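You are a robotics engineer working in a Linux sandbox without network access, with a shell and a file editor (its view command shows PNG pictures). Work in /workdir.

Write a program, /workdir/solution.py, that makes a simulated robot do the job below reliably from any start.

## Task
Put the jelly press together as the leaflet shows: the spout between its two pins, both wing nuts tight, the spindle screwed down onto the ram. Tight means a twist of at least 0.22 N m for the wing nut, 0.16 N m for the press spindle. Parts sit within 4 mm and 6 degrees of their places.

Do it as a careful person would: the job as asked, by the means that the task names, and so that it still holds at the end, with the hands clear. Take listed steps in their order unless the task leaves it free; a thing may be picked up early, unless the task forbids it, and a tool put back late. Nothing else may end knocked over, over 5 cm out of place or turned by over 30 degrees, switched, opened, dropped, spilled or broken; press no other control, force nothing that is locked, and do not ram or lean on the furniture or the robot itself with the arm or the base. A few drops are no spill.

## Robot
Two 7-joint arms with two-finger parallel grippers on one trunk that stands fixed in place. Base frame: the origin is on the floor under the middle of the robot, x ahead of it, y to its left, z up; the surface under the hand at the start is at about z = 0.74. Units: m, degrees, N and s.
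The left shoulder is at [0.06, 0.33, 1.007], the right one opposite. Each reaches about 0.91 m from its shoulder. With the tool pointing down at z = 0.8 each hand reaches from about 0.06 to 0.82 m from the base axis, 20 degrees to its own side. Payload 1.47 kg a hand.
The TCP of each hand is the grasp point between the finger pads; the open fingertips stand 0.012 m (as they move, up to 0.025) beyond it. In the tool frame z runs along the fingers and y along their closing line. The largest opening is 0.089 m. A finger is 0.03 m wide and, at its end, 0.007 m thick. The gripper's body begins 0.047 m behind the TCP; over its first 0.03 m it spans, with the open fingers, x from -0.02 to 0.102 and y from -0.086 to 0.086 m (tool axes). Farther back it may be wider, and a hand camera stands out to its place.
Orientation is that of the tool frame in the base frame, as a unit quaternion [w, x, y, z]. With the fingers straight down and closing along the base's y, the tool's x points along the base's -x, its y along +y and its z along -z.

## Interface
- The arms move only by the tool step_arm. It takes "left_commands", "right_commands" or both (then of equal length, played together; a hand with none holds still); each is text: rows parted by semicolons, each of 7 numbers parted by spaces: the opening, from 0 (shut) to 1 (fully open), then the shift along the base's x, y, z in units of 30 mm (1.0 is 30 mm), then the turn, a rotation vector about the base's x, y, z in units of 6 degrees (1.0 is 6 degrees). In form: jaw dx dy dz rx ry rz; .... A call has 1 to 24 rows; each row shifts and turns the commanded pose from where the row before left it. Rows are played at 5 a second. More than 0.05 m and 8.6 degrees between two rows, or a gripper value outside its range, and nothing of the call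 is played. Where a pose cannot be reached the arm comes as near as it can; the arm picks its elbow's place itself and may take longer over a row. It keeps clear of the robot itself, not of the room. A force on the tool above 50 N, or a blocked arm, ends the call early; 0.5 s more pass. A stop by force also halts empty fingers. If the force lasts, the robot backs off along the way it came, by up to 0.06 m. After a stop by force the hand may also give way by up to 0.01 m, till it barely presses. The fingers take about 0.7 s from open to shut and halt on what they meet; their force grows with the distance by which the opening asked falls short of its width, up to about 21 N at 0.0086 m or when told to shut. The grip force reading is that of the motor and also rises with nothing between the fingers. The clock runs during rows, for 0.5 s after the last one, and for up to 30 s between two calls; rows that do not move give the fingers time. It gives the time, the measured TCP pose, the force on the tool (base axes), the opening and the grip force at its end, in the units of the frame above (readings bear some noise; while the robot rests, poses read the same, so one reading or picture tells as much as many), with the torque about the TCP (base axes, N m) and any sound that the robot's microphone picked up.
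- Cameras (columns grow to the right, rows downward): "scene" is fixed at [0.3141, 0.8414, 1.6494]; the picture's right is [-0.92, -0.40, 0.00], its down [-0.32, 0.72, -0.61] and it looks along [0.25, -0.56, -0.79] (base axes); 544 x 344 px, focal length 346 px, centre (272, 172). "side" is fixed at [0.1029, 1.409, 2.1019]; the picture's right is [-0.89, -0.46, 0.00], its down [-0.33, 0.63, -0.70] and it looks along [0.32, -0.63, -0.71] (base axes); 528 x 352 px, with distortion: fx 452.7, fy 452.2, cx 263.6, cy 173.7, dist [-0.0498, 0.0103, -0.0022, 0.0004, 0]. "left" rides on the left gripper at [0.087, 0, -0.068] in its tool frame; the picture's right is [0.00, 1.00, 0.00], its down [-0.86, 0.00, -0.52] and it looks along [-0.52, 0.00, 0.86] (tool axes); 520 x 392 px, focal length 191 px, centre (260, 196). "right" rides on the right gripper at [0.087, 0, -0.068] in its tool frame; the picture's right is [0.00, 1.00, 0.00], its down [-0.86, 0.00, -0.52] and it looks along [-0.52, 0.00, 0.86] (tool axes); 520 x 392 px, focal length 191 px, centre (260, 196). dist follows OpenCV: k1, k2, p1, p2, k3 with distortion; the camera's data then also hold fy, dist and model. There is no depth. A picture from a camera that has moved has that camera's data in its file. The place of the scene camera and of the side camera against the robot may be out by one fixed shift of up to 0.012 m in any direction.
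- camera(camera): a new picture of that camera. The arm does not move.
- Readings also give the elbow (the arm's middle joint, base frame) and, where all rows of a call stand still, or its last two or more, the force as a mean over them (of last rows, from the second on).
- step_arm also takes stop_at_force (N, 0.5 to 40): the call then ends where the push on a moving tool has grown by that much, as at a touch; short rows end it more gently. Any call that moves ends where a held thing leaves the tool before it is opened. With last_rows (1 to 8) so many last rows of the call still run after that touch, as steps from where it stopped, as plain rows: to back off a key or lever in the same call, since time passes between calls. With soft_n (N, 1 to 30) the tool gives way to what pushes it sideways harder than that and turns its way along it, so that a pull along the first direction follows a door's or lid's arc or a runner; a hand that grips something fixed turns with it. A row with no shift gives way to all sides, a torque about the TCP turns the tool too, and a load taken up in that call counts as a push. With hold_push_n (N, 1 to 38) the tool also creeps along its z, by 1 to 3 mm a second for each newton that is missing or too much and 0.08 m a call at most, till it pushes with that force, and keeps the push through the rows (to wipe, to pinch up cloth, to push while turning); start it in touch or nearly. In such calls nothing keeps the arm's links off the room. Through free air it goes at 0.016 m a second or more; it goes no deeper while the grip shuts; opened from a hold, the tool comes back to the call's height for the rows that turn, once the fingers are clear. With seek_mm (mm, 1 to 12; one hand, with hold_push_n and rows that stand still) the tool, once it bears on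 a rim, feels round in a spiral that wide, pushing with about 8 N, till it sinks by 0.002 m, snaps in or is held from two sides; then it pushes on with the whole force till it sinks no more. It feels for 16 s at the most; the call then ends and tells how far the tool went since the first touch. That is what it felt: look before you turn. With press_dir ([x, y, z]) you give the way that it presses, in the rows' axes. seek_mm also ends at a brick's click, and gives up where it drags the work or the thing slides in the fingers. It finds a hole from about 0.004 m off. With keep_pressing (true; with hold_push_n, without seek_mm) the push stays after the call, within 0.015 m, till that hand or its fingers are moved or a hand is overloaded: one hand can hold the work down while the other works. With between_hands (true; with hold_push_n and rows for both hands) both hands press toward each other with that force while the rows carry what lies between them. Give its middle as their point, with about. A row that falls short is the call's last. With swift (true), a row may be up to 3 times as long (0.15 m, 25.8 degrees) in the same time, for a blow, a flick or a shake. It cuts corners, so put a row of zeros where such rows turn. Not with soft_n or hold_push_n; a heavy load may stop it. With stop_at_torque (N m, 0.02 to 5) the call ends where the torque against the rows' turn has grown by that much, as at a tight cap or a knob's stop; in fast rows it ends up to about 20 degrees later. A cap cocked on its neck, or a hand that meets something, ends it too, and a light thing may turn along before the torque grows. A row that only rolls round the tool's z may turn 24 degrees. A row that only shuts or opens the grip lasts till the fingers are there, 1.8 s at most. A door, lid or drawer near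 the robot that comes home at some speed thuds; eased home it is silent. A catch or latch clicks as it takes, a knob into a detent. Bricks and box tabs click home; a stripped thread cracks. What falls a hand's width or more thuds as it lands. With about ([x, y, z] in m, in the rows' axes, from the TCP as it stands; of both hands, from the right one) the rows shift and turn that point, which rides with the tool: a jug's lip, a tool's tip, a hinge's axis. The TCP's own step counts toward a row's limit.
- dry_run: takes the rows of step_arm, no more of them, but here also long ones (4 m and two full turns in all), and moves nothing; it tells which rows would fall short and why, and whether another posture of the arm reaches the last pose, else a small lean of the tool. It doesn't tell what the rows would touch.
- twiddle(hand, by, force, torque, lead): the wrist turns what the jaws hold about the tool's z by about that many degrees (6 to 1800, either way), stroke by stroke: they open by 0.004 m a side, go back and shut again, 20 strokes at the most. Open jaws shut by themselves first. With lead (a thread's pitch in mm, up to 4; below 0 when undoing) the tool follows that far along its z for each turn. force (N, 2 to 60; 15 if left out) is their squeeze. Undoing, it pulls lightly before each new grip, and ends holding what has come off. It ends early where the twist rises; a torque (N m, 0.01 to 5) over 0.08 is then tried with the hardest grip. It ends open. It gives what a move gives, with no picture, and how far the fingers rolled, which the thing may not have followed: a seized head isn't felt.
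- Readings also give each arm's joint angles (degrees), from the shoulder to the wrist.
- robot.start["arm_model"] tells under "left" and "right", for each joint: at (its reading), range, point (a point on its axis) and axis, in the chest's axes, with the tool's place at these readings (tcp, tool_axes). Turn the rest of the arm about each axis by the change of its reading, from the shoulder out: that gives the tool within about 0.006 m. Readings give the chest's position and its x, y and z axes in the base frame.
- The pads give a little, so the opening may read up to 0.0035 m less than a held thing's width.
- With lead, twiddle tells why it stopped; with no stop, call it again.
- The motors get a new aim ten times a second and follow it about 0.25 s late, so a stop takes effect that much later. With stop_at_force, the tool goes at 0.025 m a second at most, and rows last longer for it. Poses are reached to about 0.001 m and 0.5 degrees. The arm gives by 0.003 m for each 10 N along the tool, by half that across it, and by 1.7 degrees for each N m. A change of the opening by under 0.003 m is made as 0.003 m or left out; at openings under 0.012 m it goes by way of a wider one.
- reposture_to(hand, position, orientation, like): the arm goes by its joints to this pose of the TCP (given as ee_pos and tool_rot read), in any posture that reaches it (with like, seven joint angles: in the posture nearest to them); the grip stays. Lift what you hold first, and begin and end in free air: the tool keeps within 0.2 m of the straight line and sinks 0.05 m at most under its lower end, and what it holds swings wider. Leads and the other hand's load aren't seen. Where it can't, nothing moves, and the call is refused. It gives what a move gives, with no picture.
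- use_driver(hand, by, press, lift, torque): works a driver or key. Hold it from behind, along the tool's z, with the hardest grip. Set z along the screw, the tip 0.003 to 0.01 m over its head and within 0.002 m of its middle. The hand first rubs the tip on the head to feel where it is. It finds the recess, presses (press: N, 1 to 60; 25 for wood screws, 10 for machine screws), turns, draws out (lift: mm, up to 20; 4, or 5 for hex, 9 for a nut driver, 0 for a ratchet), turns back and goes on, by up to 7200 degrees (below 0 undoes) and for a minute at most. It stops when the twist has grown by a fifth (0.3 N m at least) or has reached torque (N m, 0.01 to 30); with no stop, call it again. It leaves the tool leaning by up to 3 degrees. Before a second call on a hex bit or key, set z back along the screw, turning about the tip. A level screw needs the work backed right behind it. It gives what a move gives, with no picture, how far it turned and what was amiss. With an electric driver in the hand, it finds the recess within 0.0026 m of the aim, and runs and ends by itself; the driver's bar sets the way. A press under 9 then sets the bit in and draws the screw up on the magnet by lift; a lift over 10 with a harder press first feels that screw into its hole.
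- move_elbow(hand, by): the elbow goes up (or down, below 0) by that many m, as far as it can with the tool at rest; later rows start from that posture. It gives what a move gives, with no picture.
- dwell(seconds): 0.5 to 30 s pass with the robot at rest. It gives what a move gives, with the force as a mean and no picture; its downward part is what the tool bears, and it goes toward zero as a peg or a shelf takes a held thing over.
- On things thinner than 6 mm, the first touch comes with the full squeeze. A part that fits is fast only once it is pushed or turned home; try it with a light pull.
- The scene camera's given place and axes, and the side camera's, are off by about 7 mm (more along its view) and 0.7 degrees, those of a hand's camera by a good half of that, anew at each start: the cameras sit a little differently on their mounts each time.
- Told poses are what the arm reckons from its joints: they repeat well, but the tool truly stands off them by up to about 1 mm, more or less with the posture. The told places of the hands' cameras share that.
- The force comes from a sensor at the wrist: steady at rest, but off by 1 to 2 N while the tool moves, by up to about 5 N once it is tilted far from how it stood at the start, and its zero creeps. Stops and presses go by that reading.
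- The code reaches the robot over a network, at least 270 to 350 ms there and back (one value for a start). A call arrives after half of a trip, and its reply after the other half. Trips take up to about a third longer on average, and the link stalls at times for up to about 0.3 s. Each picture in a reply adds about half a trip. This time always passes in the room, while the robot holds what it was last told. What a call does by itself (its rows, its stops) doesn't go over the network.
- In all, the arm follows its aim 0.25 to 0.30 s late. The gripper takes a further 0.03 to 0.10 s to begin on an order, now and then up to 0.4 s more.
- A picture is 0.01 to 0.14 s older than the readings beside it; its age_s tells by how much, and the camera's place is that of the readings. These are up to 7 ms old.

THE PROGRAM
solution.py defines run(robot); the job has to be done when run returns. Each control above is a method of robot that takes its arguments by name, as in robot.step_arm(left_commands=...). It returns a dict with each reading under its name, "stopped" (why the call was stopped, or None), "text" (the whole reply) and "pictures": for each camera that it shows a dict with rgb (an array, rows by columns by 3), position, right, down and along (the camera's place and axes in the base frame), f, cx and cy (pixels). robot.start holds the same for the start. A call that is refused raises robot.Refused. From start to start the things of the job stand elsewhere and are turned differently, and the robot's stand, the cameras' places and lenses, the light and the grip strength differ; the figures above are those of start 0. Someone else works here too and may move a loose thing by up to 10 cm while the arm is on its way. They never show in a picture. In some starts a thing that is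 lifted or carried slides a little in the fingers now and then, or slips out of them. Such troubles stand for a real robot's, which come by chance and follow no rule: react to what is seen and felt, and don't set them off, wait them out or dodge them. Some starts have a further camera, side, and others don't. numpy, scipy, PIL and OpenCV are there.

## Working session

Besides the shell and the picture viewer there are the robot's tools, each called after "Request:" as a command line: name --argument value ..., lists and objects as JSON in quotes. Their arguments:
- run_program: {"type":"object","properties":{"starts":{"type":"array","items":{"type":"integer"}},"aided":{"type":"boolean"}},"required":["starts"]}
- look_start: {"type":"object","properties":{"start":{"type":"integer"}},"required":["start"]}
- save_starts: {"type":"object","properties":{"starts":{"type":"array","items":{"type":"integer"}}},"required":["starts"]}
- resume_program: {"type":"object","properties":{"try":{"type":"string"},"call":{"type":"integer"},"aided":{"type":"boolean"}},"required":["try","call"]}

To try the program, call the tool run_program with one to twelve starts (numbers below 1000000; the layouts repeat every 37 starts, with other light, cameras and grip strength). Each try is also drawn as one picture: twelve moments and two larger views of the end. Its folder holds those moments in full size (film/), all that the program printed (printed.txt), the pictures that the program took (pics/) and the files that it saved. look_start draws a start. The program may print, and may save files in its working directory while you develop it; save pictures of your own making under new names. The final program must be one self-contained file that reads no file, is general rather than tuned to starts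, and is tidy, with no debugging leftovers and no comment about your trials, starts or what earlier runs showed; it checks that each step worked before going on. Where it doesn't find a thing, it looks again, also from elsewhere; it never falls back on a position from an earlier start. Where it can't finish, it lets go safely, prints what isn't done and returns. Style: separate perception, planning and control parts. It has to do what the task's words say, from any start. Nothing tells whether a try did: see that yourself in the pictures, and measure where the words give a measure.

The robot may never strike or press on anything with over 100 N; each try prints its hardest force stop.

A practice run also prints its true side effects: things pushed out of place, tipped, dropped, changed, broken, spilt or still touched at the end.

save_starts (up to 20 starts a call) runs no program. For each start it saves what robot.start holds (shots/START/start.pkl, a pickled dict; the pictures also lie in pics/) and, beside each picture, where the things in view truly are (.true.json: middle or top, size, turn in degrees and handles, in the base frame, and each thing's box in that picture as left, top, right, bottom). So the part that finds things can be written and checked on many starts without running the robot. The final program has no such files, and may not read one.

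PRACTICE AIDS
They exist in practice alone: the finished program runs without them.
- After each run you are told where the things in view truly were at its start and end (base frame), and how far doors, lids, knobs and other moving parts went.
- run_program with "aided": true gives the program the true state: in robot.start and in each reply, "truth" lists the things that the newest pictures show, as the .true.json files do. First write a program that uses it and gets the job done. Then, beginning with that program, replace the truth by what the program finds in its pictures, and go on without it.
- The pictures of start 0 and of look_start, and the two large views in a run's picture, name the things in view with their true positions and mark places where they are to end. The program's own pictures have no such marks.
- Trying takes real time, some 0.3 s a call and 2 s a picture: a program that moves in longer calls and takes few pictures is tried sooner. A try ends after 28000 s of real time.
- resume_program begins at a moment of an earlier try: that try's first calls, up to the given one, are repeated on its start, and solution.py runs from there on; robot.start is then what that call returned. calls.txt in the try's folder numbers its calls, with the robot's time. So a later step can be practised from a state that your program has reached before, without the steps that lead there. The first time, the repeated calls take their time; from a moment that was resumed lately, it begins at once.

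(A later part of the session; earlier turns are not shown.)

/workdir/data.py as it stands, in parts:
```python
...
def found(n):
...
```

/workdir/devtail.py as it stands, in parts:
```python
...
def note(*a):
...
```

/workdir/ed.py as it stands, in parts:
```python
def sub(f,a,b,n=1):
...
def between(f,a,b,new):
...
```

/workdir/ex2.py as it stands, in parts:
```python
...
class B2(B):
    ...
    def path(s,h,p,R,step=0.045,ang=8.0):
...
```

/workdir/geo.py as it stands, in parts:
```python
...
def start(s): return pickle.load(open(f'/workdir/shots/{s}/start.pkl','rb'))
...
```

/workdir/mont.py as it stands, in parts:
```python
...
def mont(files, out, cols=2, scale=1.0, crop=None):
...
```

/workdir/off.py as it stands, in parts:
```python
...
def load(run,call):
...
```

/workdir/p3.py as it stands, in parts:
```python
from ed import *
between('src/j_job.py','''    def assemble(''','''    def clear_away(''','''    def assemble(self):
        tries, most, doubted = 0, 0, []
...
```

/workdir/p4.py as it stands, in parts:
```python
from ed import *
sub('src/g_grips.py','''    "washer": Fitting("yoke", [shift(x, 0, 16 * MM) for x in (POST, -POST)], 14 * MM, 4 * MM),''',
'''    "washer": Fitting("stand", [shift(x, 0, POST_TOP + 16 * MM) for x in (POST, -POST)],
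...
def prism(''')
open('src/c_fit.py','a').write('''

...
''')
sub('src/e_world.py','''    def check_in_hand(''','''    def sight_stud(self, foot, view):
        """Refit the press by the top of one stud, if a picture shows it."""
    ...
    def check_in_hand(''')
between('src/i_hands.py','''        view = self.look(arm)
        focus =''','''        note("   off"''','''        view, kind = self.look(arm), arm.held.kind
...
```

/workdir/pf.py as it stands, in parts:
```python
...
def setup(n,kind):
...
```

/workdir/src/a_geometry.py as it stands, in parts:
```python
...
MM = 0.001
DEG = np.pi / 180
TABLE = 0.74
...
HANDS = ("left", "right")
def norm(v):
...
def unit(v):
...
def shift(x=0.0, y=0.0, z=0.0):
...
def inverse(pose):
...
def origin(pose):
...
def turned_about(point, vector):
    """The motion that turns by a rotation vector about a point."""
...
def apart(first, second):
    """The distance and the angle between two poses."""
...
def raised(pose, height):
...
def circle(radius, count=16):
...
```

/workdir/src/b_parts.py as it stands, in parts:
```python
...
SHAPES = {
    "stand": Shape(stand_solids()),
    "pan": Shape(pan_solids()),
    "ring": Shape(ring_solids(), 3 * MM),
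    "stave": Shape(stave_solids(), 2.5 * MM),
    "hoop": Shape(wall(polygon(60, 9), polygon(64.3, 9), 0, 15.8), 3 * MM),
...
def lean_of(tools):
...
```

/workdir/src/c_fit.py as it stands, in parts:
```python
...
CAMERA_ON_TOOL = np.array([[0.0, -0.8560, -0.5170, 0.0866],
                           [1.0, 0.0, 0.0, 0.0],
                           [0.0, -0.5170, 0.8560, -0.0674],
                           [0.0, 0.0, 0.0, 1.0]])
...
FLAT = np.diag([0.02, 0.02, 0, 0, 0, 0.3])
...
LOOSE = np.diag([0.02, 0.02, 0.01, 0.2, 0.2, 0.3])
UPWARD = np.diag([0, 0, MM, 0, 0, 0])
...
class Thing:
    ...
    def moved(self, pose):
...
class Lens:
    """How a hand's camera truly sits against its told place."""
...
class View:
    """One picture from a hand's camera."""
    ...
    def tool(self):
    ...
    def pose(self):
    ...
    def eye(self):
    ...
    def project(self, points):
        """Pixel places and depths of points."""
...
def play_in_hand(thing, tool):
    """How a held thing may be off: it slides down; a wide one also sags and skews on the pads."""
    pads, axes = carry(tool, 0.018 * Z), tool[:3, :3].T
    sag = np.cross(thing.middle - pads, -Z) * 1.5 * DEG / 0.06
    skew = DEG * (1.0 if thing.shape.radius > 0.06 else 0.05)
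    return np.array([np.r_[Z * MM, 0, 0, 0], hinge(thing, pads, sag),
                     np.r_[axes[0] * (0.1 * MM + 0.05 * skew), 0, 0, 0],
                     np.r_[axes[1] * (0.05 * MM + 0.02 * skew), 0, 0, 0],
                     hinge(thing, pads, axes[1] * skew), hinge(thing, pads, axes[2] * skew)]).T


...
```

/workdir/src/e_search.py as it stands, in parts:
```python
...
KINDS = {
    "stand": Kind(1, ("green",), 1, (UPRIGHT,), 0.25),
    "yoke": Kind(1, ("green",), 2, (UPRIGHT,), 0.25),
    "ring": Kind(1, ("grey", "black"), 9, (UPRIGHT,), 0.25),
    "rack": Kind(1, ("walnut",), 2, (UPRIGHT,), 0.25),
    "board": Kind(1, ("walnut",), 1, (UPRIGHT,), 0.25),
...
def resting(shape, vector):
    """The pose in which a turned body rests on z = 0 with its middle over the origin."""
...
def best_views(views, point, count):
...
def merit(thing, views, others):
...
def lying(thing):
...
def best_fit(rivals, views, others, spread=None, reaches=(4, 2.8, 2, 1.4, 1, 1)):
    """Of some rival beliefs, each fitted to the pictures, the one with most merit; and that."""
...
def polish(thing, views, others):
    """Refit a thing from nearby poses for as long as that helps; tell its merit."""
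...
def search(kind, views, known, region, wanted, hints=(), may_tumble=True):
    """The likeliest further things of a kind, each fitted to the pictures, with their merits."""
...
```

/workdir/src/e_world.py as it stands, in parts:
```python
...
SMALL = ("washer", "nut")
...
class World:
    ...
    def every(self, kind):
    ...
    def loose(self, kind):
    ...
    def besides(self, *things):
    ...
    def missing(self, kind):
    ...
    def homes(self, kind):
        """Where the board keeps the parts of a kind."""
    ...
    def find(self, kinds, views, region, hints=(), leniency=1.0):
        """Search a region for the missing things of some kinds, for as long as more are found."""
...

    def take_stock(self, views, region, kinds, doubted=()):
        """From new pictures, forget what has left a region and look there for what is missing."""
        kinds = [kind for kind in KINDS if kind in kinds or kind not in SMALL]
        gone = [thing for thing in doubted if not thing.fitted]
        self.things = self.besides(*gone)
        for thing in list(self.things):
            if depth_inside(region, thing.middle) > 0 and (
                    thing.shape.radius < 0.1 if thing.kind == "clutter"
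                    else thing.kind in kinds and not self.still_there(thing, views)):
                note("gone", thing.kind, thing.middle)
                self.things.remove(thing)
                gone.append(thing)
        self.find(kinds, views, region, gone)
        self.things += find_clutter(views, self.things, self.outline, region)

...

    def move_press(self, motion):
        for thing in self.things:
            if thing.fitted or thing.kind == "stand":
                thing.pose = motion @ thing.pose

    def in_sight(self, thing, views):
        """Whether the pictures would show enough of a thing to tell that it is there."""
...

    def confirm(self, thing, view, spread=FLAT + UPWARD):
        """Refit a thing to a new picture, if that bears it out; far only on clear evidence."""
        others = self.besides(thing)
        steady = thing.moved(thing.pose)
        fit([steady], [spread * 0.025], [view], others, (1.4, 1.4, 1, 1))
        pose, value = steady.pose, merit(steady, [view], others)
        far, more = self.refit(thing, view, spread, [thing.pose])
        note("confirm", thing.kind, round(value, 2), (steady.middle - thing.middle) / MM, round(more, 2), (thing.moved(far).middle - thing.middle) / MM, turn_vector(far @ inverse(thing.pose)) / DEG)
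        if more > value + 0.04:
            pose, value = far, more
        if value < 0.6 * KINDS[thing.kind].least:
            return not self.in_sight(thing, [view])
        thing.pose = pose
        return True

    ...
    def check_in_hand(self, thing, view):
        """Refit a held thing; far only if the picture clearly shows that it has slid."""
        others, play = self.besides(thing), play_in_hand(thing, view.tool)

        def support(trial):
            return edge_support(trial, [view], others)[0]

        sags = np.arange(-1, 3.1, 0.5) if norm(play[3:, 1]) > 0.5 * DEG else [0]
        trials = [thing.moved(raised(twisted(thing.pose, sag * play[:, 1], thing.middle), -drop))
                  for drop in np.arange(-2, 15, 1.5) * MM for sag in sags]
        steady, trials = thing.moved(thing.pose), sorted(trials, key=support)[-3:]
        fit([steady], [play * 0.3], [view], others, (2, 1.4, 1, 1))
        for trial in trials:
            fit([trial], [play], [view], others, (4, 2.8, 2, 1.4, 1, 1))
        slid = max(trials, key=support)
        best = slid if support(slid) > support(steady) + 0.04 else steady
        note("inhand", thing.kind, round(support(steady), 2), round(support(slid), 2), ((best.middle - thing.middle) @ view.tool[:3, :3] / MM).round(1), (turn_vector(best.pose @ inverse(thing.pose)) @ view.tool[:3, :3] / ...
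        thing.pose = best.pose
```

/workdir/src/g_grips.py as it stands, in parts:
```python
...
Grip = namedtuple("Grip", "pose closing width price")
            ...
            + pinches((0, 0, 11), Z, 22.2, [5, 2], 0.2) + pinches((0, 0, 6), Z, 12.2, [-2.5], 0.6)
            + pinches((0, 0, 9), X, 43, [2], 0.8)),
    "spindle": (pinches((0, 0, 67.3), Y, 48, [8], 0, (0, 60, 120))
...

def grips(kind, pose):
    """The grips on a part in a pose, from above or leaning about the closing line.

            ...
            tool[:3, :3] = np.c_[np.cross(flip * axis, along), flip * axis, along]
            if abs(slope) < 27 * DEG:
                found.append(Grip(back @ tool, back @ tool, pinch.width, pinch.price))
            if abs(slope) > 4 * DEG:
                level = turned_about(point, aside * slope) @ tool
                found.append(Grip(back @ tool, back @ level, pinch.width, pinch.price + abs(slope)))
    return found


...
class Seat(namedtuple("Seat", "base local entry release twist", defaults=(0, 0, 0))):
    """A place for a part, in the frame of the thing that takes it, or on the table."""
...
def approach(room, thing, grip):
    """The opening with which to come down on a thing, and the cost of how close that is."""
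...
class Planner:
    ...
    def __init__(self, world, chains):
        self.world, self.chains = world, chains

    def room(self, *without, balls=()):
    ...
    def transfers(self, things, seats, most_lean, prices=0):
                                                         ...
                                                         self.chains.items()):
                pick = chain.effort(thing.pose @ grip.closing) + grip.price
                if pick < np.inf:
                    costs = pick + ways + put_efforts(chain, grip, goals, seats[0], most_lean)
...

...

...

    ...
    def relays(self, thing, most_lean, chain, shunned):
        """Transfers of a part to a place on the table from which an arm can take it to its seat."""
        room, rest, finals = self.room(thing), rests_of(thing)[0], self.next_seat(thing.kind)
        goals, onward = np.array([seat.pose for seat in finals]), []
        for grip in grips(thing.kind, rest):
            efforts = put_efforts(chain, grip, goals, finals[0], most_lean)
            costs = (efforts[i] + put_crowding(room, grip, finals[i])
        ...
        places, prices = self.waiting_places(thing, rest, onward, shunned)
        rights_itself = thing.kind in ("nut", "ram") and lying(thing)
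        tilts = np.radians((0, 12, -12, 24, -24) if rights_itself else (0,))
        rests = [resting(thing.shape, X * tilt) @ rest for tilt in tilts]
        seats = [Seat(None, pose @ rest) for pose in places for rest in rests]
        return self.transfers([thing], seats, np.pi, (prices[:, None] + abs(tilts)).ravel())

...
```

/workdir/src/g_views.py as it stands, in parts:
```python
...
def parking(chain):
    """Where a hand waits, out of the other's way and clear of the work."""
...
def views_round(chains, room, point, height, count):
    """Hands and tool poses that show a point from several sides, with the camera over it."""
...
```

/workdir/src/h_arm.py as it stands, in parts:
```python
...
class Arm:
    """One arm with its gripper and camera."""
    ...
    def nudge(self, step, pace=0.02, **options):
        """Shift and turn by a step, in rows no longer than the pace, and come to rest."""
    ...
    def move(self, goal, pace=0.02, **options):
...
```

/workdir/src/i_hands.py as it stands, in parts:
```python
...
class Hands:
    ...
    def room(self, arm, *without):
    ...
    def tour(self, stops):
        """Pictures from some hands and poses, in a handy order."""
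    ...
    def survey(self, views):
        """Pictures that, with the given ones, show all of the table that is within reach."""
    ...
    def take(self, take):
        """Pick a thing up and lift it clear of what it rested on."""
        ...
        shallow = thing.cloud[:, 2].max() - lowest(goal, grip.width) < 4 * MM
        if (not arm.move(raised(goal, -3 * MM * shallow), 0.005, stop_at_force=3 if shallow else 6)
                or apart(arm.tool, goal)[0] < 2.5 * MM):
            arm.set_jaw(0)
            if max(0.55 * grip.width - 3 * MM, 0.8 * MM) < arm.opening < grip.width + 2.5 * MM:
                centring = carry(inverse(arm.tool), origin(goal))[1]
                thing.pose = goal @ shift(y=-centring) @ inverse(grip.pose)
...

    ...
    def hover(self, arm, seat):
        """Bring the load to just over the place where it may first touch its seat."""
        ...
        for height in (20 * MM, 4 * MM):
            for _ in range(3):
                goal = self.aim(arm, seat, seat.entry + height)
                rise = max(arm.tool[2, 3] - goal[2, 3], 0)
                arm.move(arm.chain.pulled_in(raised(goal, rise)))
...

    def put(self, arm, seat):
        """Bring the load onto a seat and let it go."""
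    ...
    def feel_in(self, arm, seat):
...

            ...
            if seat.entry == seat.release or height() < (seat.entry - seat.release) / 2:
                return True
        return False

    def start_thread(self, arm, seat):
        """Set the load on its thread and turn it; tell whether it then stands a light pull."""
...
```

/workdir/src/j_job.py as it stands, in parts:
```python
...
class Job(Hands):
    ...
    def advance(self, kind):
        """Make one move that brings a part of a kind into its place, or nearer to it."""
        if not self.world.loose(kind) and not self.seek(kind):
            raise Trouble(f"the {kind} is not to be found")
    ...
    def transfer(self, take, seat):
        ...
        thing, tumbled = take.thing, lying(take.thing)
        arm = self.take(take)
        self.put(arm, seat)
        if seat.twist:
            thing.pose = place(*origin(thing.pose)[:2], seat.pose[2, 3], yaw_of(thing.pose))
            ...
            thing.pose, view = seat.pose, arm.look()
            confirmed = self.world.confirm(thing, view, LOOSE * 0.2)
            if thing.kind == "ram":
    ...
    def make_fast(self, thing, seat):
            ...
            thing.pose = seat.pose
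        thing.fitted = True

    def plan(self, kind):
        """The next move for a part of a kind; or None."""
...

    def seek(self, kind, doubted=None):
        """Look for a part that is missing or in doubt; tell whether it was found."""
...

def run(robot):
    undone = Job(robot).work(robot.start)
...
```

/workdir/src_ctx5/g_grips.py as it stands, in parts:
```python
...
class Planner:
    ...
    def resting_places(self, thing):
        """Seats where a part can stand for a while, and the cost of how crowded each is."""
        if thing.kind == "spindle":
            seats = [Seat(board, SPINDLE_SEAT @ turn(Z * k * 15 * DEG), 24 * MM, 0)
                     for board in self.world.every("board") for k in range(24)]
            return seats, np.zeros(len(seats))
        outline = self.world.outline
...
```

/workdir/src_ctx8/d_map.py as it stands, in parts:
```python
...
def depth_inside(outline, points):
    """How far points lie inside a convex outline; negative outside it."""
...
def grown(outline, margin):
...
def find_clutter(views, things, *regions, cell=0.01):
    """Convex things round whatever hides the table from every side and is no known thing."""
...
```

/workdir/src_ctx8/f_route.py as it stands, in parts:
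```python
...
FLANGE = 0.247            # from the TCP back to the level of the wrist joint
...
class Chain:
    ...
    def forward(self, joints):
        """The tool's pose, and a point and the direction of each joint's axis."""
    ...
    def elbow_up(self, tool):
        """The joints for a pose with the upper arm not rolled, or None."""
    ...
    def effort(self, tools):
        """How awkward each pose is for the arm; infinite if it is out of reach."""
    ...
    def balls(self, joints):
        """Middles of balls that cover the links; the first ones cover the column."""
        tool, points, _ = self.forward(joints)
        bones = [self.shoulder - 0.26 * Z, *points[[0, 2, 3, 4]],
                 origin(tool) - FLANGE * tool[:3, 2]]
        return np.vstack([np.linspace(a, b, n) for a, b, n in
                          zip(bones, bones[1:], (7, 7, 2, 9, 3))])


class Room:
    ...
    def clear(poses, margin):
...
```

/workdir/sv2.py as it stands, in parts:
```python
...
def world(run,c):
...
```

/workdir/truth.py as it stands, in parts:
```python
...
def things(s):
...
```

View /workdir/start0/pics/000_side.png

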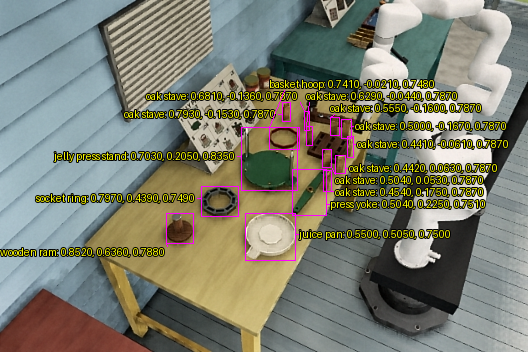

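```bash
cd /workdir && cp -r src src_ctx9 && cat > /tmp/e.py <<'E'
import sys; sys.path.insert(0,'/workdir')
from ed import *
# links
sub('src/f_route.py','''        tool, points, _ = self.forward(joints)
        bones = [self.shoulder - 0.26 * Z, *points[[0, 2, 3, 4]],
                 origin(tool) - FLANGE * tool[:3, 2]]
        return np.vstack([np.linspace(a, b, n) for a, b, n in
                          zip(bones, bones[1:], (7, 7, 2, 9, 3))])
''','''        tool, points, axes = self.forward(joints)
        bones = [self.shoulder - 0.26 * Z, *points[[0, 2, 3, 4]],
                 origin(tool) - FLANGE * tool[:3, 2]]
        housings = [points[4] + side * axes[5] + back * unit(points[3] - points[4])
                    for side in (0.04, -0.04) for back in (0, 0.05, 0.1)]
        return np.vstack([np.linspace(a, b, n) for a, b, n in
                          zip(bones, bones[1:], (7, 7, 2, 9, 3))] + housings)
''')
# take: arrival
sub('src/i_hands.py','''        if (not arm.move(raised(goal, -3 * MM * shallow), 0.005, stop_at_force=3 if shallow else 6)
                or apart(arm.tool, goal)[0] < 2.5 * MM):
''','''        arm.move(raised(goal, -3 * MM * shallow), 0.005, stop_at_force=3 if shallow else 6)
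        short = origin(arm.tool) - origin(goal)
        if max(norm(short[:2]), short[2]) < 2.5 * MM:
''')
sub('src/i_hands.py','grip.width + 2.5 * MM:\n                centring','grip.width + 3.5 * MM:\n                centring')
sub('src/g_grips.py','X, 43, [2], 0.8','X, 45, [2], 0.8')
sub('src/i_hands.py','''        for _ in range(3):
            arm.nudge(-Z * 14 * MM, 0.001, stop_at_force=3)
''','''        for again in (False, True, True):
            if again:
                self.hover(arm, seat)
            arm.nudge(-Z * 14 * MM, 0.001, stop_at_force=3)
''')
sub('src/i_hands.py','''                return True
            self.hover(arm, seat)
        return False
''','''                return True
        return False
''')
# failure memory
sub('src/g_grips.py','''        self.world, self.chains = world, chains
''','''        self.world, self.chains, self.failed = world, chains, []

    def distrust(self, tool, width):
        """The cost of a grip's likeness to those that have just failed."""
        return sum(0.25 * (width == other_width) + 0.25 * (apart(tool, other)[1] < 25 * DEG)
                   for other, other_width in self.failed)
''')
sub('src/g_grips.py','''                pick = chain.effort(thing.pose @ grip.closing) + grip.price
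''','''                tool = thing.pose @ grip.closing
                pick = chain.effort(tool) + grip.price + self.distrust(tool, grip.width)
''')
sub('src/j_job.py','''        arm = self.take(take)
        self.put(arm, seat)
''','''        self.planner.failed.append((thing.pose @ take.grip.closing, take.grip.width))
        arm = self.take(take)
        self.put(arm, seat)
        self.planner.failed.pop()
''')
sub('src/j_job.py','''        thing.fitted = True
''','''        thing.fitted = True
        self.planner.failed.clear()
''')
# washers
sub('src/g_grips.py','''            if abs(slope) < 27 * DEG:
                found.append(Grip(back @ tool, back @ tool, pinch.width, pinch.price))
            if abs(slope) > 4 * DEG:
                level = turned_about(point, aside * slope) @ tool
                found.append(Grip(back @ tool, back @ level, pinch.width, pinch.price + abs(slope)))
''','''            price = pinch.price + 0.5 * (kind == "spindle" and hides_foot(kind, back @ tool))
            if abs(slope) < 27 * DEG:
                found.append(Grip(back @ tool, back @ tool, pinch.width, price))
            if abs(slope) > 4 * DEG and not pinch.spot:
                level = turned_about(point, aside * slope) @ tool
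                found.append(Grip(back @ tool, back @ level, pinch.width, price + abs(slope)))
''')
sub('src/g_grips.py','''def grips(kind, pose):
''','''def hides_foot(kind, tool):
    """Whether a part's top hides its foot from the camera of a tool, given in the part's frame."""
    eye, (radius, _, height) = origin(tool @ CAMERA_ON_TOOL), SHAPES[kind].high
    return norm(eye[:2]) * height < 1.6 * radius * eye[2]


def grips(kind, pose):
''')
sub('src/g_grips.py','''        rights_itself = thing.kind in ("nut", "ram") and lying(thing)
        tilts = np.radians((0, 12, -12, 24, -24) if rights_itself else (0,))
        rests = [resting(thing.shape, X * tilt) @ rest for tilt in tilts]
        seats = [Seat(None, pose @ rest) for pose in places for rest in rests]
''','''        steps = {"nut": 2, "ram": 2, "washer": 4}.get(thing.kind, 0) * lying(thing)
        tilts, drop = 12 * DEG * np.arange(-steps, steps + 1), 4 * MM * (thing.kind == "washer")
        rests = [resting(thing.shape, X * tilt) @ rest for tilt in tilts]
        seats = [Seat(None, pose @ rest, drop, drop) for pose in places for rest in rests]
''')
sub('src/g_grips.py','''        """Transfers of a part to a place on the table from which an arm can take it to its seat."""
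''','''        """Transfers of a part to a place on the table from which an arm can take it to its seat.

        Squat parts may be set down tilted, as they right themselves.
        """
''')
# spindle may swing about the closing line
sub('src/c_fit.py','''    skew = DEG * (1.0 if thing.shape.radius > 0.06 else 0.05)
''','''    if thing.kind == "spindle":
        sag = axes[1] * 1.5 * DEG
    skew = DEG * (1.0 if thing.shape.radius > 0.06 else 0.05)
''')
sub('src/e_world.py','''        sags = np.arange(-1, 3.1, 0.5) if norm''','''        sags = np.arange(-3 if thing.kind == "spindle" else -1, 3.1, 0.5) if norm''')
# stock taking
between('src/e_world.py','    def take_stock','    def move_press','''    def take_stock(self, views, region, kinds, doubted=(), leniency=1.0):
        """From new pictures, forget what has left a region and look there for what is missing."""
        kinds = [kind for kind in KINDS if kind in kinds or kind not in SMALL]
        gone = [thing for thing in doubted if not thing.fitted]
        self.things = self.besides(*gone)
        if len(gone) < len(doubted):
            self.refit_press(views)
        for thing in list(self.things):
            if not thing.fitted and depth_inside(region, thing.middle) > 0 and (
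                    thing.shape.radius < 0.1 if thing.kind == "clutter"
                    else thing.kind in kinds and not self.still_there(thing, views)):
                note("gone", thing.kind, thing.middle)
                self.things.remove(thing)
                gone.append(thing)
        self.find(kinds, views, region, gone, leniency)
        self.things += find_clutter(views, self.things, self.outline, region)

    def still_there(self, thing, views):
        """Refit a loose thing to new pictures; deny it only if they show its place without it."""
        views, others = best_views(views, thing.middle, 6), self.besides(thing)
        trial = thing.moved(thing.pose)
        value = polish(trial, views, others)
        note("   recheck", thing.kind, round(merit(thing, views, others), 2), round(value, 2), (trial.middle - thing.middle) / MM)
        if value < 0.8 * KINDS[thing.kind].least:
            return not self.in_sight(thing, views)
        if value > merit(thing, views, others) + 0.03:
            thing.pose = trial.pose
        return True

    def refit_press(self, views):
        """Refit the stand, with all that is fitted on it, to new pictures."""
        (stand,) = self.every("stand")
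        views, others = best_views(views, stand.middle, 6), self.besides(stand)
        starts = [stand.moved(shift(*step) @ stand.pose) for step in [0 * Z, *circle(0.012, 6)]]
        trial, value = best_fit(starts, views, others, FLAT)
        note("   press", round(merit(stand, views, others), 2), round(value, 2), (trial.middle - stand.middle) / MM)
        if value > merit(stand, views, others) + 0.04:
            self.move_press(trial.pose @ inverse(stand.pose))

''')
sub('src/e_world.py','''    def confirm(self, thing, view, spread=FLAT + UPWARD):''','''    def confirm(self, thing, view, spread=FLAT + UPWARD, leniency=0.6):''')
sub('src/e_world.py','''        if value < 0.6 * KINDS[thing.kind].least:
            return not self.in_sight(thing, [view])''','''        if value < leniency * KINDS[thing.kind].least:
            return not self.in_sight(thing, [view])''')
sub('src/j_job.py','self.world.confirm(thing, view, LOOSE * 0.2)','self.world.confirm(thing, view, LOOSE * 0.2, 0.35)')
between('src/j_job.py','    def seek(self','def run(robot)','''    def seek(self, kind, doubted=None, leniency=1.0):
        """Look for a part that is missing or in doubt; tell whether it was found."""
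        doubted = [doubted] if doubted else []
        known = len(self.world.every(kind)) - len(doubted)
        points = [thing.middle for thing in doubted] or self.world.homes(kind)
        for views, region, close in self.lookouts(kind, points):
            self.world.take_stock(views, region, [kind] * close, doubted)
            if close and leniency < 1:
                self.world.find([kind], views, region, leniency=leniency)
            if len(self.world.every(kind)) > known:
                return True
        return False

    def lookouts(self, kind, points):
        """Pictures, their region and whether they are close-ups: near points, then all over."""
        def close_up(point):
            height = 0.09 if kind in SMALL else 0.13
            stops = views_round(self.chains, self.planner.room(), point, height, 4)
            return self.tour(stops), grown(point[:2], 0.14), True

        def overviews():
            for x, y, _ in points:
                stops = views_round(self.chains, self.planner.room(), (x, y, TABLE), 0.24, 3)
                yield self.tour(stops), grown((x, y), 0.22)
            views = self.tour((hand, parking(chain)) for hand, chain in self.chains.items())
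            yield self.survey(views), grown(self.world.outline, 0.02)

        if kind in SMALL:
            yield from map(close_up, points)
        for views, region in overviews():
            yield views, region, False
            glimpses = search(kind, views, self.world.known(kind), region, 3)
            yield from (close_up(thing.middle) for thing, value in glimpses[:4]
                        if kind in SMALL or value > 0.5 * KINDS[kind].least)


''')
sub('src/e_world.py','kinds, doubted=(), leniency=1.0):','kinds, doubted=()):')
sub('src/e_world.py','self.find(kinds, views, region, gone, leniency)','self.find(kinds, views, region, gone)')
sub('src/j_job.py','''        if not self.world.loose(kind) and not self.seek(kind):''','''        if not (self.world.loose(kind) or self.seek(kind) or self.seek(kind, leniency=0.8)):''')
E
python /tmp/e.py && ./build.sh && cat t27.py | head -50
```

```text
"""offline planner dry run on the survey bed"""
from sv2 import *
import dev
S=pickle.load(open('shots/0/start.pkl','rb'))
class R: start=S
def desc(tag,take,seat): 
    th=take.thing; return '[%s %s %s w%.0f/%.0f lean%.0f,%.0f%s%s]'%(tag,th.kind[:3],take.hand[0],take.grip.width*1e3,take.opening*1e3,lean_of(th.pose@take.grip.closing)/DEG,lean_of(seat.pose@take.grip.pose)/DEG,' tilt%.0f'%(tilt_of(seat.pose)/DEG) if tilt_of(seat.pose)>0.05 else '',' lev' if apart(take.grip.pose,take.grip.closing)[1]>0.01 else '')
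for n in (list(map(int,sys.argv[2:])) or range(37))[int(sys.argv[1])::2]:
    H=Job(R()); W=H.world; W.outline=world(bed(n),cks(bed(n))[0])[0].outline
    W.things=[Thing(k,p,Shape(s,6*MM) if s else None) for k,p,s in pickle.load(open('/tmp/w%d.pkl'%n,'rb'))]
    W.things=[t for t in W.things if t.kind!='clutter' or t.shape.high[2]>TABLE+0.05]
    for a in H.arms.values():
        side=np.sign(a.chain.shoulder[1]); r=H.route(a,tool_pose((0.3, side * 0.55, SURVEY_HEIGHT + 0.02), side * 130 * DEG)); a.joints=r.joints; a.tool=a.chain.forward(r.joints)[0]
    H.relax=lambda a: None
    for a in H.arms.values(): a.joints=a.chain.elbow_up(a.tool)
    relays=0; out=[]; t0=time.time()
    if W.missing('washer'): W.things.append(Thing('washer',W.every('board')[0].pose@shift(0.0055,0,0.016)))
    for kind in ORDER[1:]:
        for k in range(len(W.every(kind))):
            for tries in range(4):
                plan=H.plan(kind)
                if not plan or tries==3:
                    out.append('FAIL %s %d'%(kind,k)); pickle.dump([(t.kind,t.pose,t.fitted,t.shape.solids if t.kind=='clutter' else None) for t in W.things],open('/tmp/f%d%s.pkl'%(n,kind),'wb')); th=W.loose(kind)[0]; th.pose=H.planner.next_seat(kind)[0].pose; th.fitted=True; break
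                take,seat=plan; th=take.thing
                if lying(th) or (not seat.base and tries) or seat.base and lean_of(seat.pose@take.grip.pose)>0.05: out.append(desc('put' if seat.base else 'relay',take,seat))
                if not seat.base: relays+=1
                th.pose=seat.pose
                if seat.base: th.fitted=True; break
                th.pose=set_down(th)
    print(n,'R%d'%relays,' '.join(out),'%.0fs'%(time.time()-t0),flush=True)
```

```bash
cd /workdir && export OMP_NUM_THREADS=1 && cat dev.py | head -20; (python t27.py 0 > /tmp/t27_0.txt 2>&1 &) ; timeout 560 python t27.py 1 > /tmp/t27_1.txt 2>&1; cat /tmp/t27_0.txt /tmp/t27_1.txt | grep -v "no route" | sort -n | sed 's/\[relay sta[^]]*\]//g; s/  */ /g' | cut -c1-260; grep -c "no route" /tmp/t27_?.txt
```

```text
import glob,pickle,time,sys
exec(''.join(open(f).read() for f in sorted(glob.glob('/workdir/src/*.py'))))
np.set_printoptions(precision=4,suppress=True,linewidth=170)
def draw(view,things,scale=3,crop=None,others=None,gamma=1):
    im=cv2.resize((view.rgb[...,::-1]**gamma*255).astype(np.uint8),None,fx=scale,fy=scale,interpolation=cv2.INTER_CUBIC)
    P=[]
    for t in things:
        i=visible_edges(view,t,things if others is None else others)
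        if not len(i): continue
        _,px,n,_=edge_normals(view,t,i); P.append(px)
        for p,m in zip((px+0.5)*scale-0.5,n):
            d=np.array([m[1],-m[0]])*1.5
            cv2.line(im,tuple(((p-d)*8).astype(int)),tuple(((p+d)*8).astype(int)),(255,255,0),1,cv2.LINE_AA,3)
    if crop is not None:
        c=(view.project(crop[0])[0]*scale).astype(int); h=crop[1]
        im=cv2.copyMakeBorder(im,2*h,2*h,2*h,2*h,0); c=np.clip(c,-h,np.array([520,392])*scale+h).astype(int); im=im[c[1]+h:c[1]+3*h,c[0]+h:c[0]+3*h]
    return im[::-1,::-1].copy()
def note(*a): pass
0 R6 [put was l w22/36 lean20,20] [put nut l w45/67 lean20,20] [relay nut r w45/67 lean0,0 tilt98] [relay nut l w45/67 lean35,39 tilt24] [put spi l w48/70 lean45,45] 25s
1 R7 [put hoo l w4/26 lean20,20] [relay nut r w22/44 lean10,8 tilt98 lev] [relay nut r w45/67 lean35,39 tilt24] [put spi l w48/70 lean20,20] 43s
2 R7 [relay nut r w45/67 lean0,0 tilt98] [relay nut r w45/67 lean35,39 tilt24] [relay spi r w52/74 lean45,45 tilt90] [put spi l w52/74 lean55,35] 21s
3 R3 [relay nut l w45/67 lean45,29 tilt24] [put spi l w48/70 lean20,20] 16s
4 R6 [relay nut r w45/67 lean35,45 tilt24] [put spi r w52/74 lean35,55] 20s
5 R4 [relay nut r w22/44 lean0,8 tilt98 lev] [relay nut r w45/67 lean35,39 tilt24] [put spi l w48/70 lean10,10] 20s
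6 R6 [relay nut r w45/67 lean35,39 tilt24] [relay spi r w52/74 lean10,10 tilt90] [put spi l w52/74 lean45,45] 17s
7 R3 12s
8 R8 [relay spi r w15/37 lean10,10 tilt90] [put spi l w52/74 lean55,35] 20s
9 R9 [relay nut r w22/44 lean10,13 tilt98 lev] [relay nut r w45/67 lean35,39 tilt24] [put spi r w48/70 lean20,20] 25s
10 R6 [relay spi r w52/74 lean35,35 tilt90] [put spi l w52/74 lean55,35] 29s
11 R7 [relay nut l w22/44 lean0,14 tilt98 lev] [relay nut r w45/67 lean35,39 tilt24] [relay nut l w22/44 lean0,13 tilt98 lev] [relay nut r w45/67 lean35,39 tilt24] 47s
12 R4 [put spi r w48/70 lean20,20] 13s
13 R3 [put spi l w48/70 lean10,10] 13s
14 R3 11s
15 R5 [relay nut r w45/67 lean36,37 tilt24] [put spi r w52/74 lean35,55] 17s
16 R10 [relay nut r w45/67 lean35,6 tilt98] [relay nut r w45/67 lean35,39 tilt24] [put spi r w48/70 lean35,35] 23s
17 R5 [put was l w22/44 lean20,20] [put nut l w3/25 lean20,20] [relay spi r w15/37 lean20,20 tilt90] [put spi l w52/74 lean55,35] 25s
18 R9 [relay nut r w45/59 lean35,39 tilt24] [relay nut r w45/67 lean35,39 tilt24] [put spi l w48/70 lean20,20] 22s
19 R1 [put was l w22/44 lean10,10] [put nut l w3/25 lean10,10] [put spi r w52/74 lean45,45] 11s
20 R2 [put spi r w48/70 lean10,10] 14s
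21 R4 [put nut l w3/25 lean10,10] [relay nut l w45/67 lean45,29 tilt24] [put spi l w48/70 lean20,20] 15s
22 R9 [put spi r w52/74 lean35,55] 18s
23 R7 FAIL stave 8 [relay spi r w15/37 lean45,45 tilt90] [put spi l w52/74 lean35,55] 119s
24 R5 [relay nut l w45/67 lean45,29 tilt24] [relay nut r w45/50 lean35,39 tilt24] [put spi l w48/70 lean10,10] 16s
25 R2 [put spi l w48/70 lean20,20] 11s
26 R5 [put was l w22/44 lean10,10] [put nut l w3/25 lean10,10] [relay spi r w52/74 lean0,0 tilt90] [put spi l w52/74 lean55,35] 14s
27 R7 [put sta l w31/53 lean10,10] [put sta l w6/28 lean10,10] [put was r w22/44 lean20,20] [put nut l w3/25 lean10,10] [put spi r w48/70 lean35,35] 26s
28 R5 [relay spi r w52/74 lean20,20 tilt90] [put spi l w52/74 lean45,45] 16s
29 R2 [put spi r w52/74 lean35,55] 11s
30 R4 [relay spi r w52/74 lean20,20 tilt90] [put spi l w52/74 lean35,55] 12s
31 R4 [relay nut r w45/67 lean36,38 tilt24] [put spi l w48/70 lean20,20] 15s
32 R6 [put spi l w48/56 lean45,45 lev] 22s
33 R3 [relay nut l w45/67 lean35,39 tilt24] [put spi r w48/70 lean10,10] 15s
34 R5 [put spi r w52/74 lean35,55] 14s
35 R5 [relay nut r w45/67 lean9,1 tilt98] [relay nut r w45/67 lean35,39 tilt24] [put spi r w48/62 lean35,55 lev] 18s
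36 R6 [relay nut l w45/67 lean35,39 tilt24] [relay spi r w15/37 lean0,0 tilt90] [put spi l w52/74 lean55,35] 15s
/tmp/t27_0.txt:0
/tmp/t27_1.txt:0
```

```bash
cd /workdir && export OMP_NUM_THREADS=1 && grep "^23" /tmp/t27_1.txt; cat pf.py | head -30
```

```text
23 R7 [relay sta r w31/45 lean1,0 tilt90] [relay sta r w31/53 lean35,55] FAIL stave 8 [relay spi r w15/37 lean45,45 tilt90] [put spi l w52/74 lean35,55] 119s
"""planner failure inspection: pf.py layout kind"""
from sv2 import *
import dev
S=pickle.load(open('shots/0/start.pkl','rb'))
class R: start=S
def setup(n,kind):
    H=Job(R()); W=H.world; W.outline=world(bed(n),cks(bed(n))[0])[0].outline
    for k,p,f,s in pickle.load(open('/tmp/f%d%s.pkl'%(n,kind),'rb')):
        t=Thing(k,p,Shape(s,6*MM) if s else None); t.fitted=f; W.things.append(t)
    for a in H.arms.values():
        side=np.sign(a.chain.shoulder[1]); r=H.route(a,tool_pose((0.3, side * 0.55, SURVEY_HEIGHT + 0.02), side * 130 * DEG)); a.joints=r.joints; a.tool=a.chain.forward(r.joints)[0]
    H.relax=lambda a: None
    for a in H.arms.values(): a.joints=a.chain.elbow_up(a.tool)
    return H
def topview(W,name='v/a.png',sc=1000,extra=(),centre=None,half=None):
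    lo=W.outline.min(0)-0.05; hi=W.outline.max(0)+0.05
    if centre is not None: lo=centre[:2]-half; hi=centre[:2]+half
    im=np.full((int((hi[0]-lo[0])*sc),int((hi[1]-lo[1])*sc),3),255,np.uint8)
    px=lambda p:(np.c_[(hi[1]-p[:,1]),(hi[0]-p[:,0])]*sc).astype(np.int32)
    cv2.polylines(im,[px(W.outline)],True,(0,0,0))
    L=[(t.shape,t.pose,(0,0,255) if lying(t) else (0,150,0) if t.fitted else (150,150,150) if t.kind=='clutter' else (200,0,0)) for t in W.things]+[(s,p,(200,0,200)) for s,p in extra]
    for s,p,c in L:
        for so in s.solids: cv2.polylines(im,[cv2.convexHull(px(carry(p,so)))],True,c)
    return im
if __name__=='__main__':
    ims=[]
    for a in sys.argv[1:]:
        n,kind=a.split(':'); n=int(n); H=setup(n,kind); W=H.world
        for th in W.loose(kind):
            room=H.planner.room(th); res=[]
```

```bash
cd /workdir && export OMP_NUM_THREADS=1 && sed -n 30,50p pf.py; timeout 500 python pf.py 23:stave
```

```text
            room=H.planner.room(th); res=[]
            for g in grips(kind,th.pose):
                e=min(c.effort(th.pose@g.closing) for c in H.chains.values())
                if e<np.inf: res.append((round(lean_of(th.pose@g.closing)/DEG),round(g.width*1e3),approach(room,th,g)[1]<np.inf))
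            print(n,kind,th.middle,round(tilt_of(th.pose)/DEG),'z',th.pose[:3,2],'dist',[round(norm((th.middle-c.shoulder)[:2]),2) for c in H.chains.values()],'reach',len(res),'ok',sorted({r[:2] for r in res if r[2]}))
        ims.append(cv2.resize(topview(W,sc=1500,centre=th.middle,half=0.2),(600,600)))
    mont(ims,'v/a.png',3,1)
23 stave [0.8347 0.0637 0.7877] 0 z [0. 0. 1.] dist [np.float64(0.82), np.float64(0.87)] reach 79 ok [(35, 6), (35, 12), (45, 6), (45, 12), (45, 27), (45, 31), (55, 6), (55, 12), (55, 27)]
```

View /workdir/v/a.png

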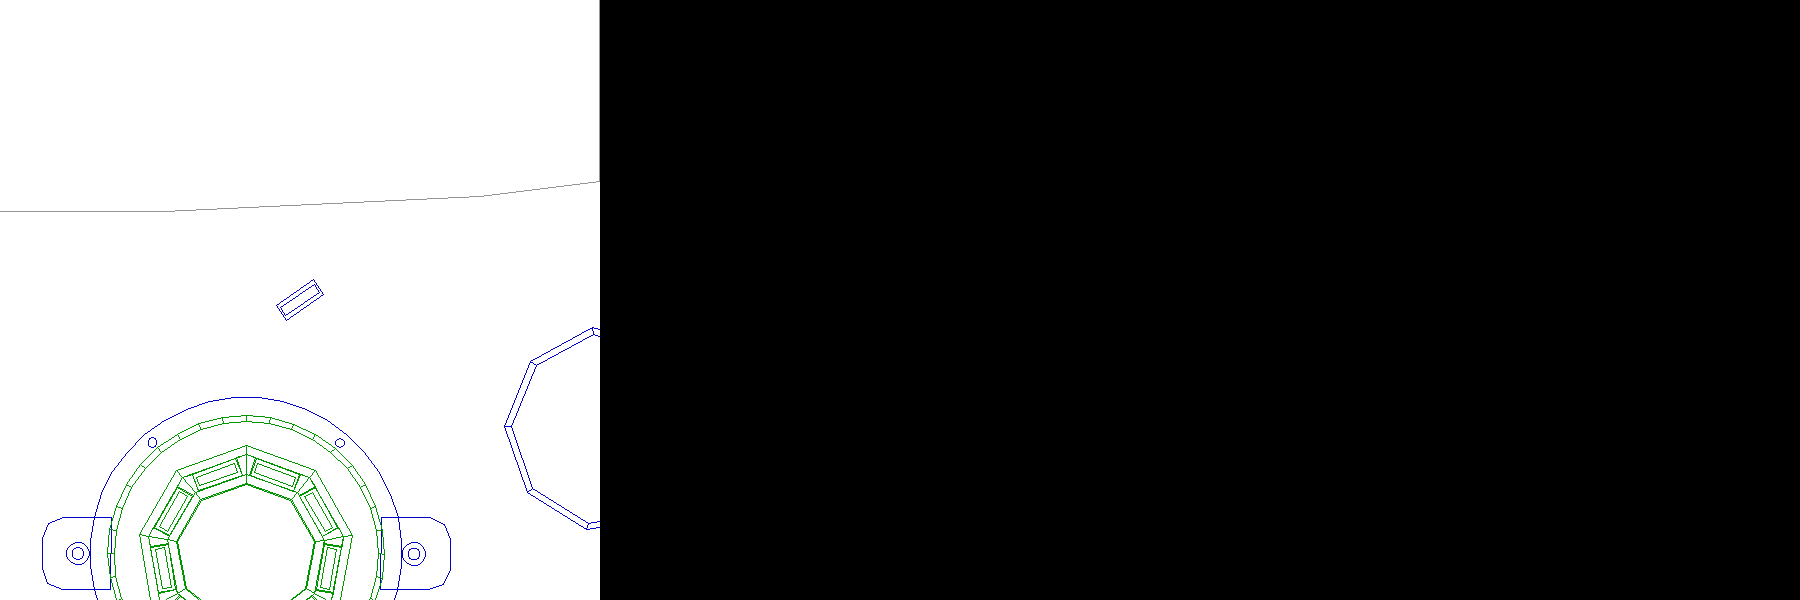

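```bash
cd /workdir && export OMP_NUM_THREADS=1 && cat > /tmp/a.py <<'E'
import sys; sys.path.insert(0,'/workdir')
from dev import *
from mont import mont
ims=[]
for n in range(37):
    S=pickle.load(open('/workdir/shots/%d/start.pkl'%n,'rb'))
    class R: start=S
    for h in HANDS:
        a=Arm(R(),h); t,pts,ax=a.chain.forward(a.joints)
        for cam in ('scene','side'):
            if cam not in S['pictures']: continue
            v=View(S['pictures'][cam],Lens(),0.089); px,d=v.project(pts[4])
            if not(40<px[0]<v.rgb.shape[1]-40 and 40<px[1]<v.rgb.shape[0]-40): continue
            side=abs(unit(v.eye-pts[4])@ax[5])
            ims.append((side+d*0.3,n,h,cam,v,pts,ax,d))
ims.sort(key=lambda x:x[0]); out=[]
for s,n,h,cam,v,pts,ax,d in ims[:6]:
    print(n,h,cam,round(s,2),d)
    sc=300/(0.16*v.focal/d); im=cv2.resize((v.rgb[...,::-1]*255).astype(np.uint8),None,fx=sc,fy=sc,interpolation=cv2.INTER_CUBIC)
    P=lambda p:tuple(((v.project(p)[0]+.5)*sc).astype(int))
    cv2.line(im,P(pts[3]),P(pts[4]),(255,0,0),1); cv2.line(im,P(pts[4]),P(pts[4]+ax[5]*.1),(0,0,255),1); cv2.line(im,P(pts[4]),P(pts[4]-ax[5]*.1),(0,200,0),1)
    for k in range(-5,6): cv2.circle(im,P(pts[4]+ax[5]*.02*k),2,(0,0,0),-1)
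    for k in range(1,6): cv2.circle(im,P(pts[4]+unit(pts[3]-pts[4])*.05*k),2,(255,0,0),-1)
    c=np.array(P(pts[4]))+300; im=cv2.copyMakeBorder(im,300,300,300,300,0); out.append(im[c[1]-300:c[1]+300,c[0]-300:c[0]+300])
mont(out,'/workdir/v/a.png',3,1)
E
python /tmp/a.py
```

```text
30 right side 0.24 0.7228764425633332
22 right side 0.28 0.8238568086032141
9 right side 0.29 0.8176695068008
20 left side 0.35 1.0959805364331767
8 right side 0.38 0.8237167763447535
33 right side 0.54 0.4427398727568881
```

View /workdir/v/a.png

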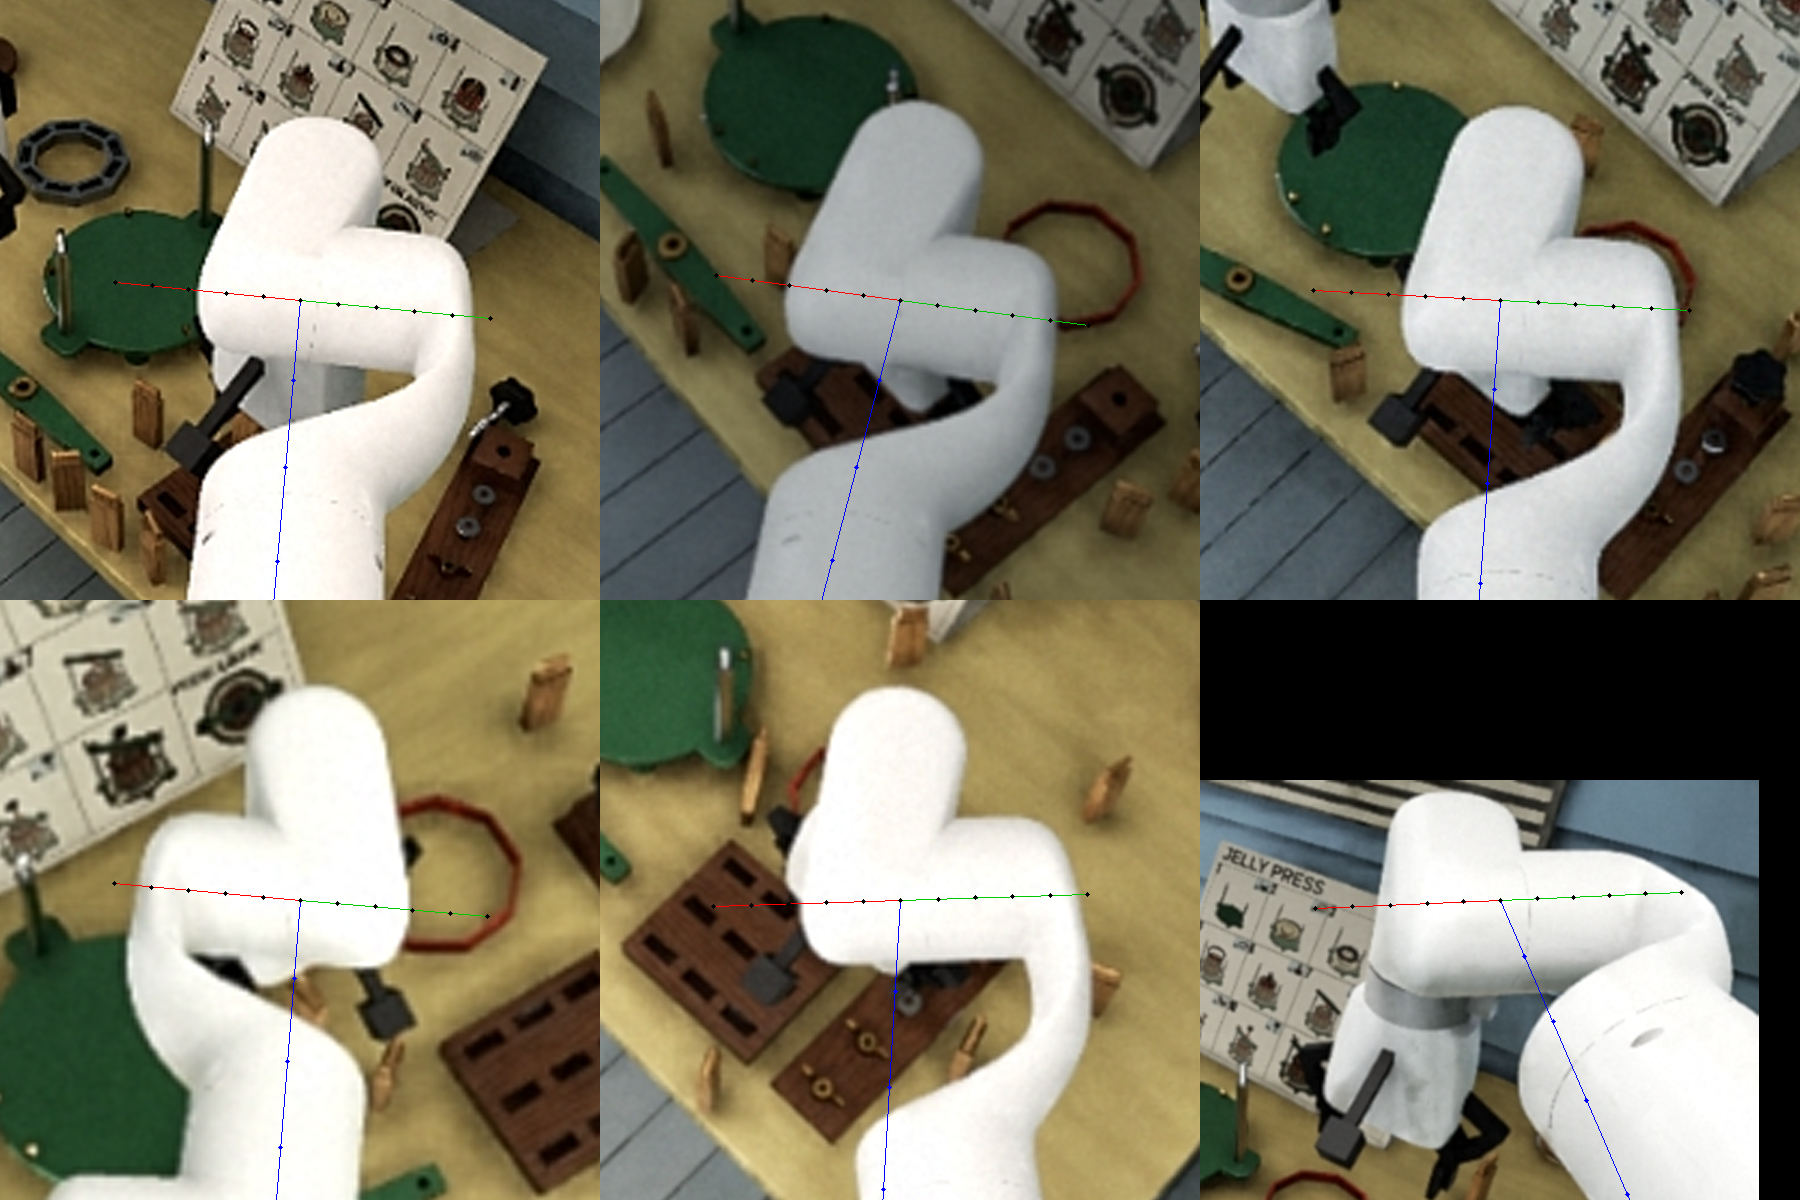

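```bash
cd /workdir && export OMP_NUM_THREADS=1 && cat > /tmp/e.py <<'E'
import sys; sys.path.insert(0,'/workdir')
from ed import *
between('src/f_route.py','        housings = [','        return np.vstack([np.linspace','''        bulge = points[4] + 0.04 * np.sign(self.shoulder[1]) * axes[5]
        housing = [bulge, bulge + 0.05 * unit(points[3] - points[4])]
''')
sub('src/f_route.py','+ housings)','+ housing)')
E
python /tmp/e.py; timeout 500 python t27.py 0 23
cat > /tmp/a.py <<'E'
import sys; sys.path.insert(0,'/workdir')
from pf import *
H=setup(23,'stave'); W=H.world; th=W.loose('stave')[0]
room=H.planner.room(th)
for g in grips('stave',th.pose):
  for h,c in H.chains.items():
    t=th.pose@g.closing
    if c.effort(t)<np.inf and approach(room,th,g)[1]<np.inf:
        q=c.elbow_up(t)
        if q is None: print(h,'noik'); continue
        d=room.tree.query(c.balls(q)[14:])[0]; print(h,round(lean_of(t)/DEG),round(g.width*1e3),'z',round(t[2,3],3),'gap',round(d.min()*1e3),d.argmin()+14, round(d[:-2].min()*1e3))
E
python /tmp/a.py | sort -k7 -n -r | head -12
```

```text
23 R7 [relay sta r w31/45 lean1,0 tilt90] [relay sta r w31/53 lean35,55] FAIL stave 8 [relay spi r w15/37 lean45,45 tilt90] [put spi l w52/74 lean35,55] 113s
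left 35 6 z 0.848 gap 78 28 104
left 35 6 z 0.848 gap 78 28 104
left 35 12 z 0.838 gap 69 28 95
left 35 12 z 0.838 gap 69 28 95
right 45 27 z 0.852 gap 66 24 66
right 45 27 z 0.847 gap 63 24 63
right 55 27 z 0.851 gap 58 26 58
right 45 31 z 0.837 gap 56 24 56
left 35 12 z 0.824 gap 56 28 83
left 35 12 z 0.824 gap 56 28 83
right 55 27 z 0.846 gap 54 26 54
right 45 31 z 0.833 gap 54 24 54
```

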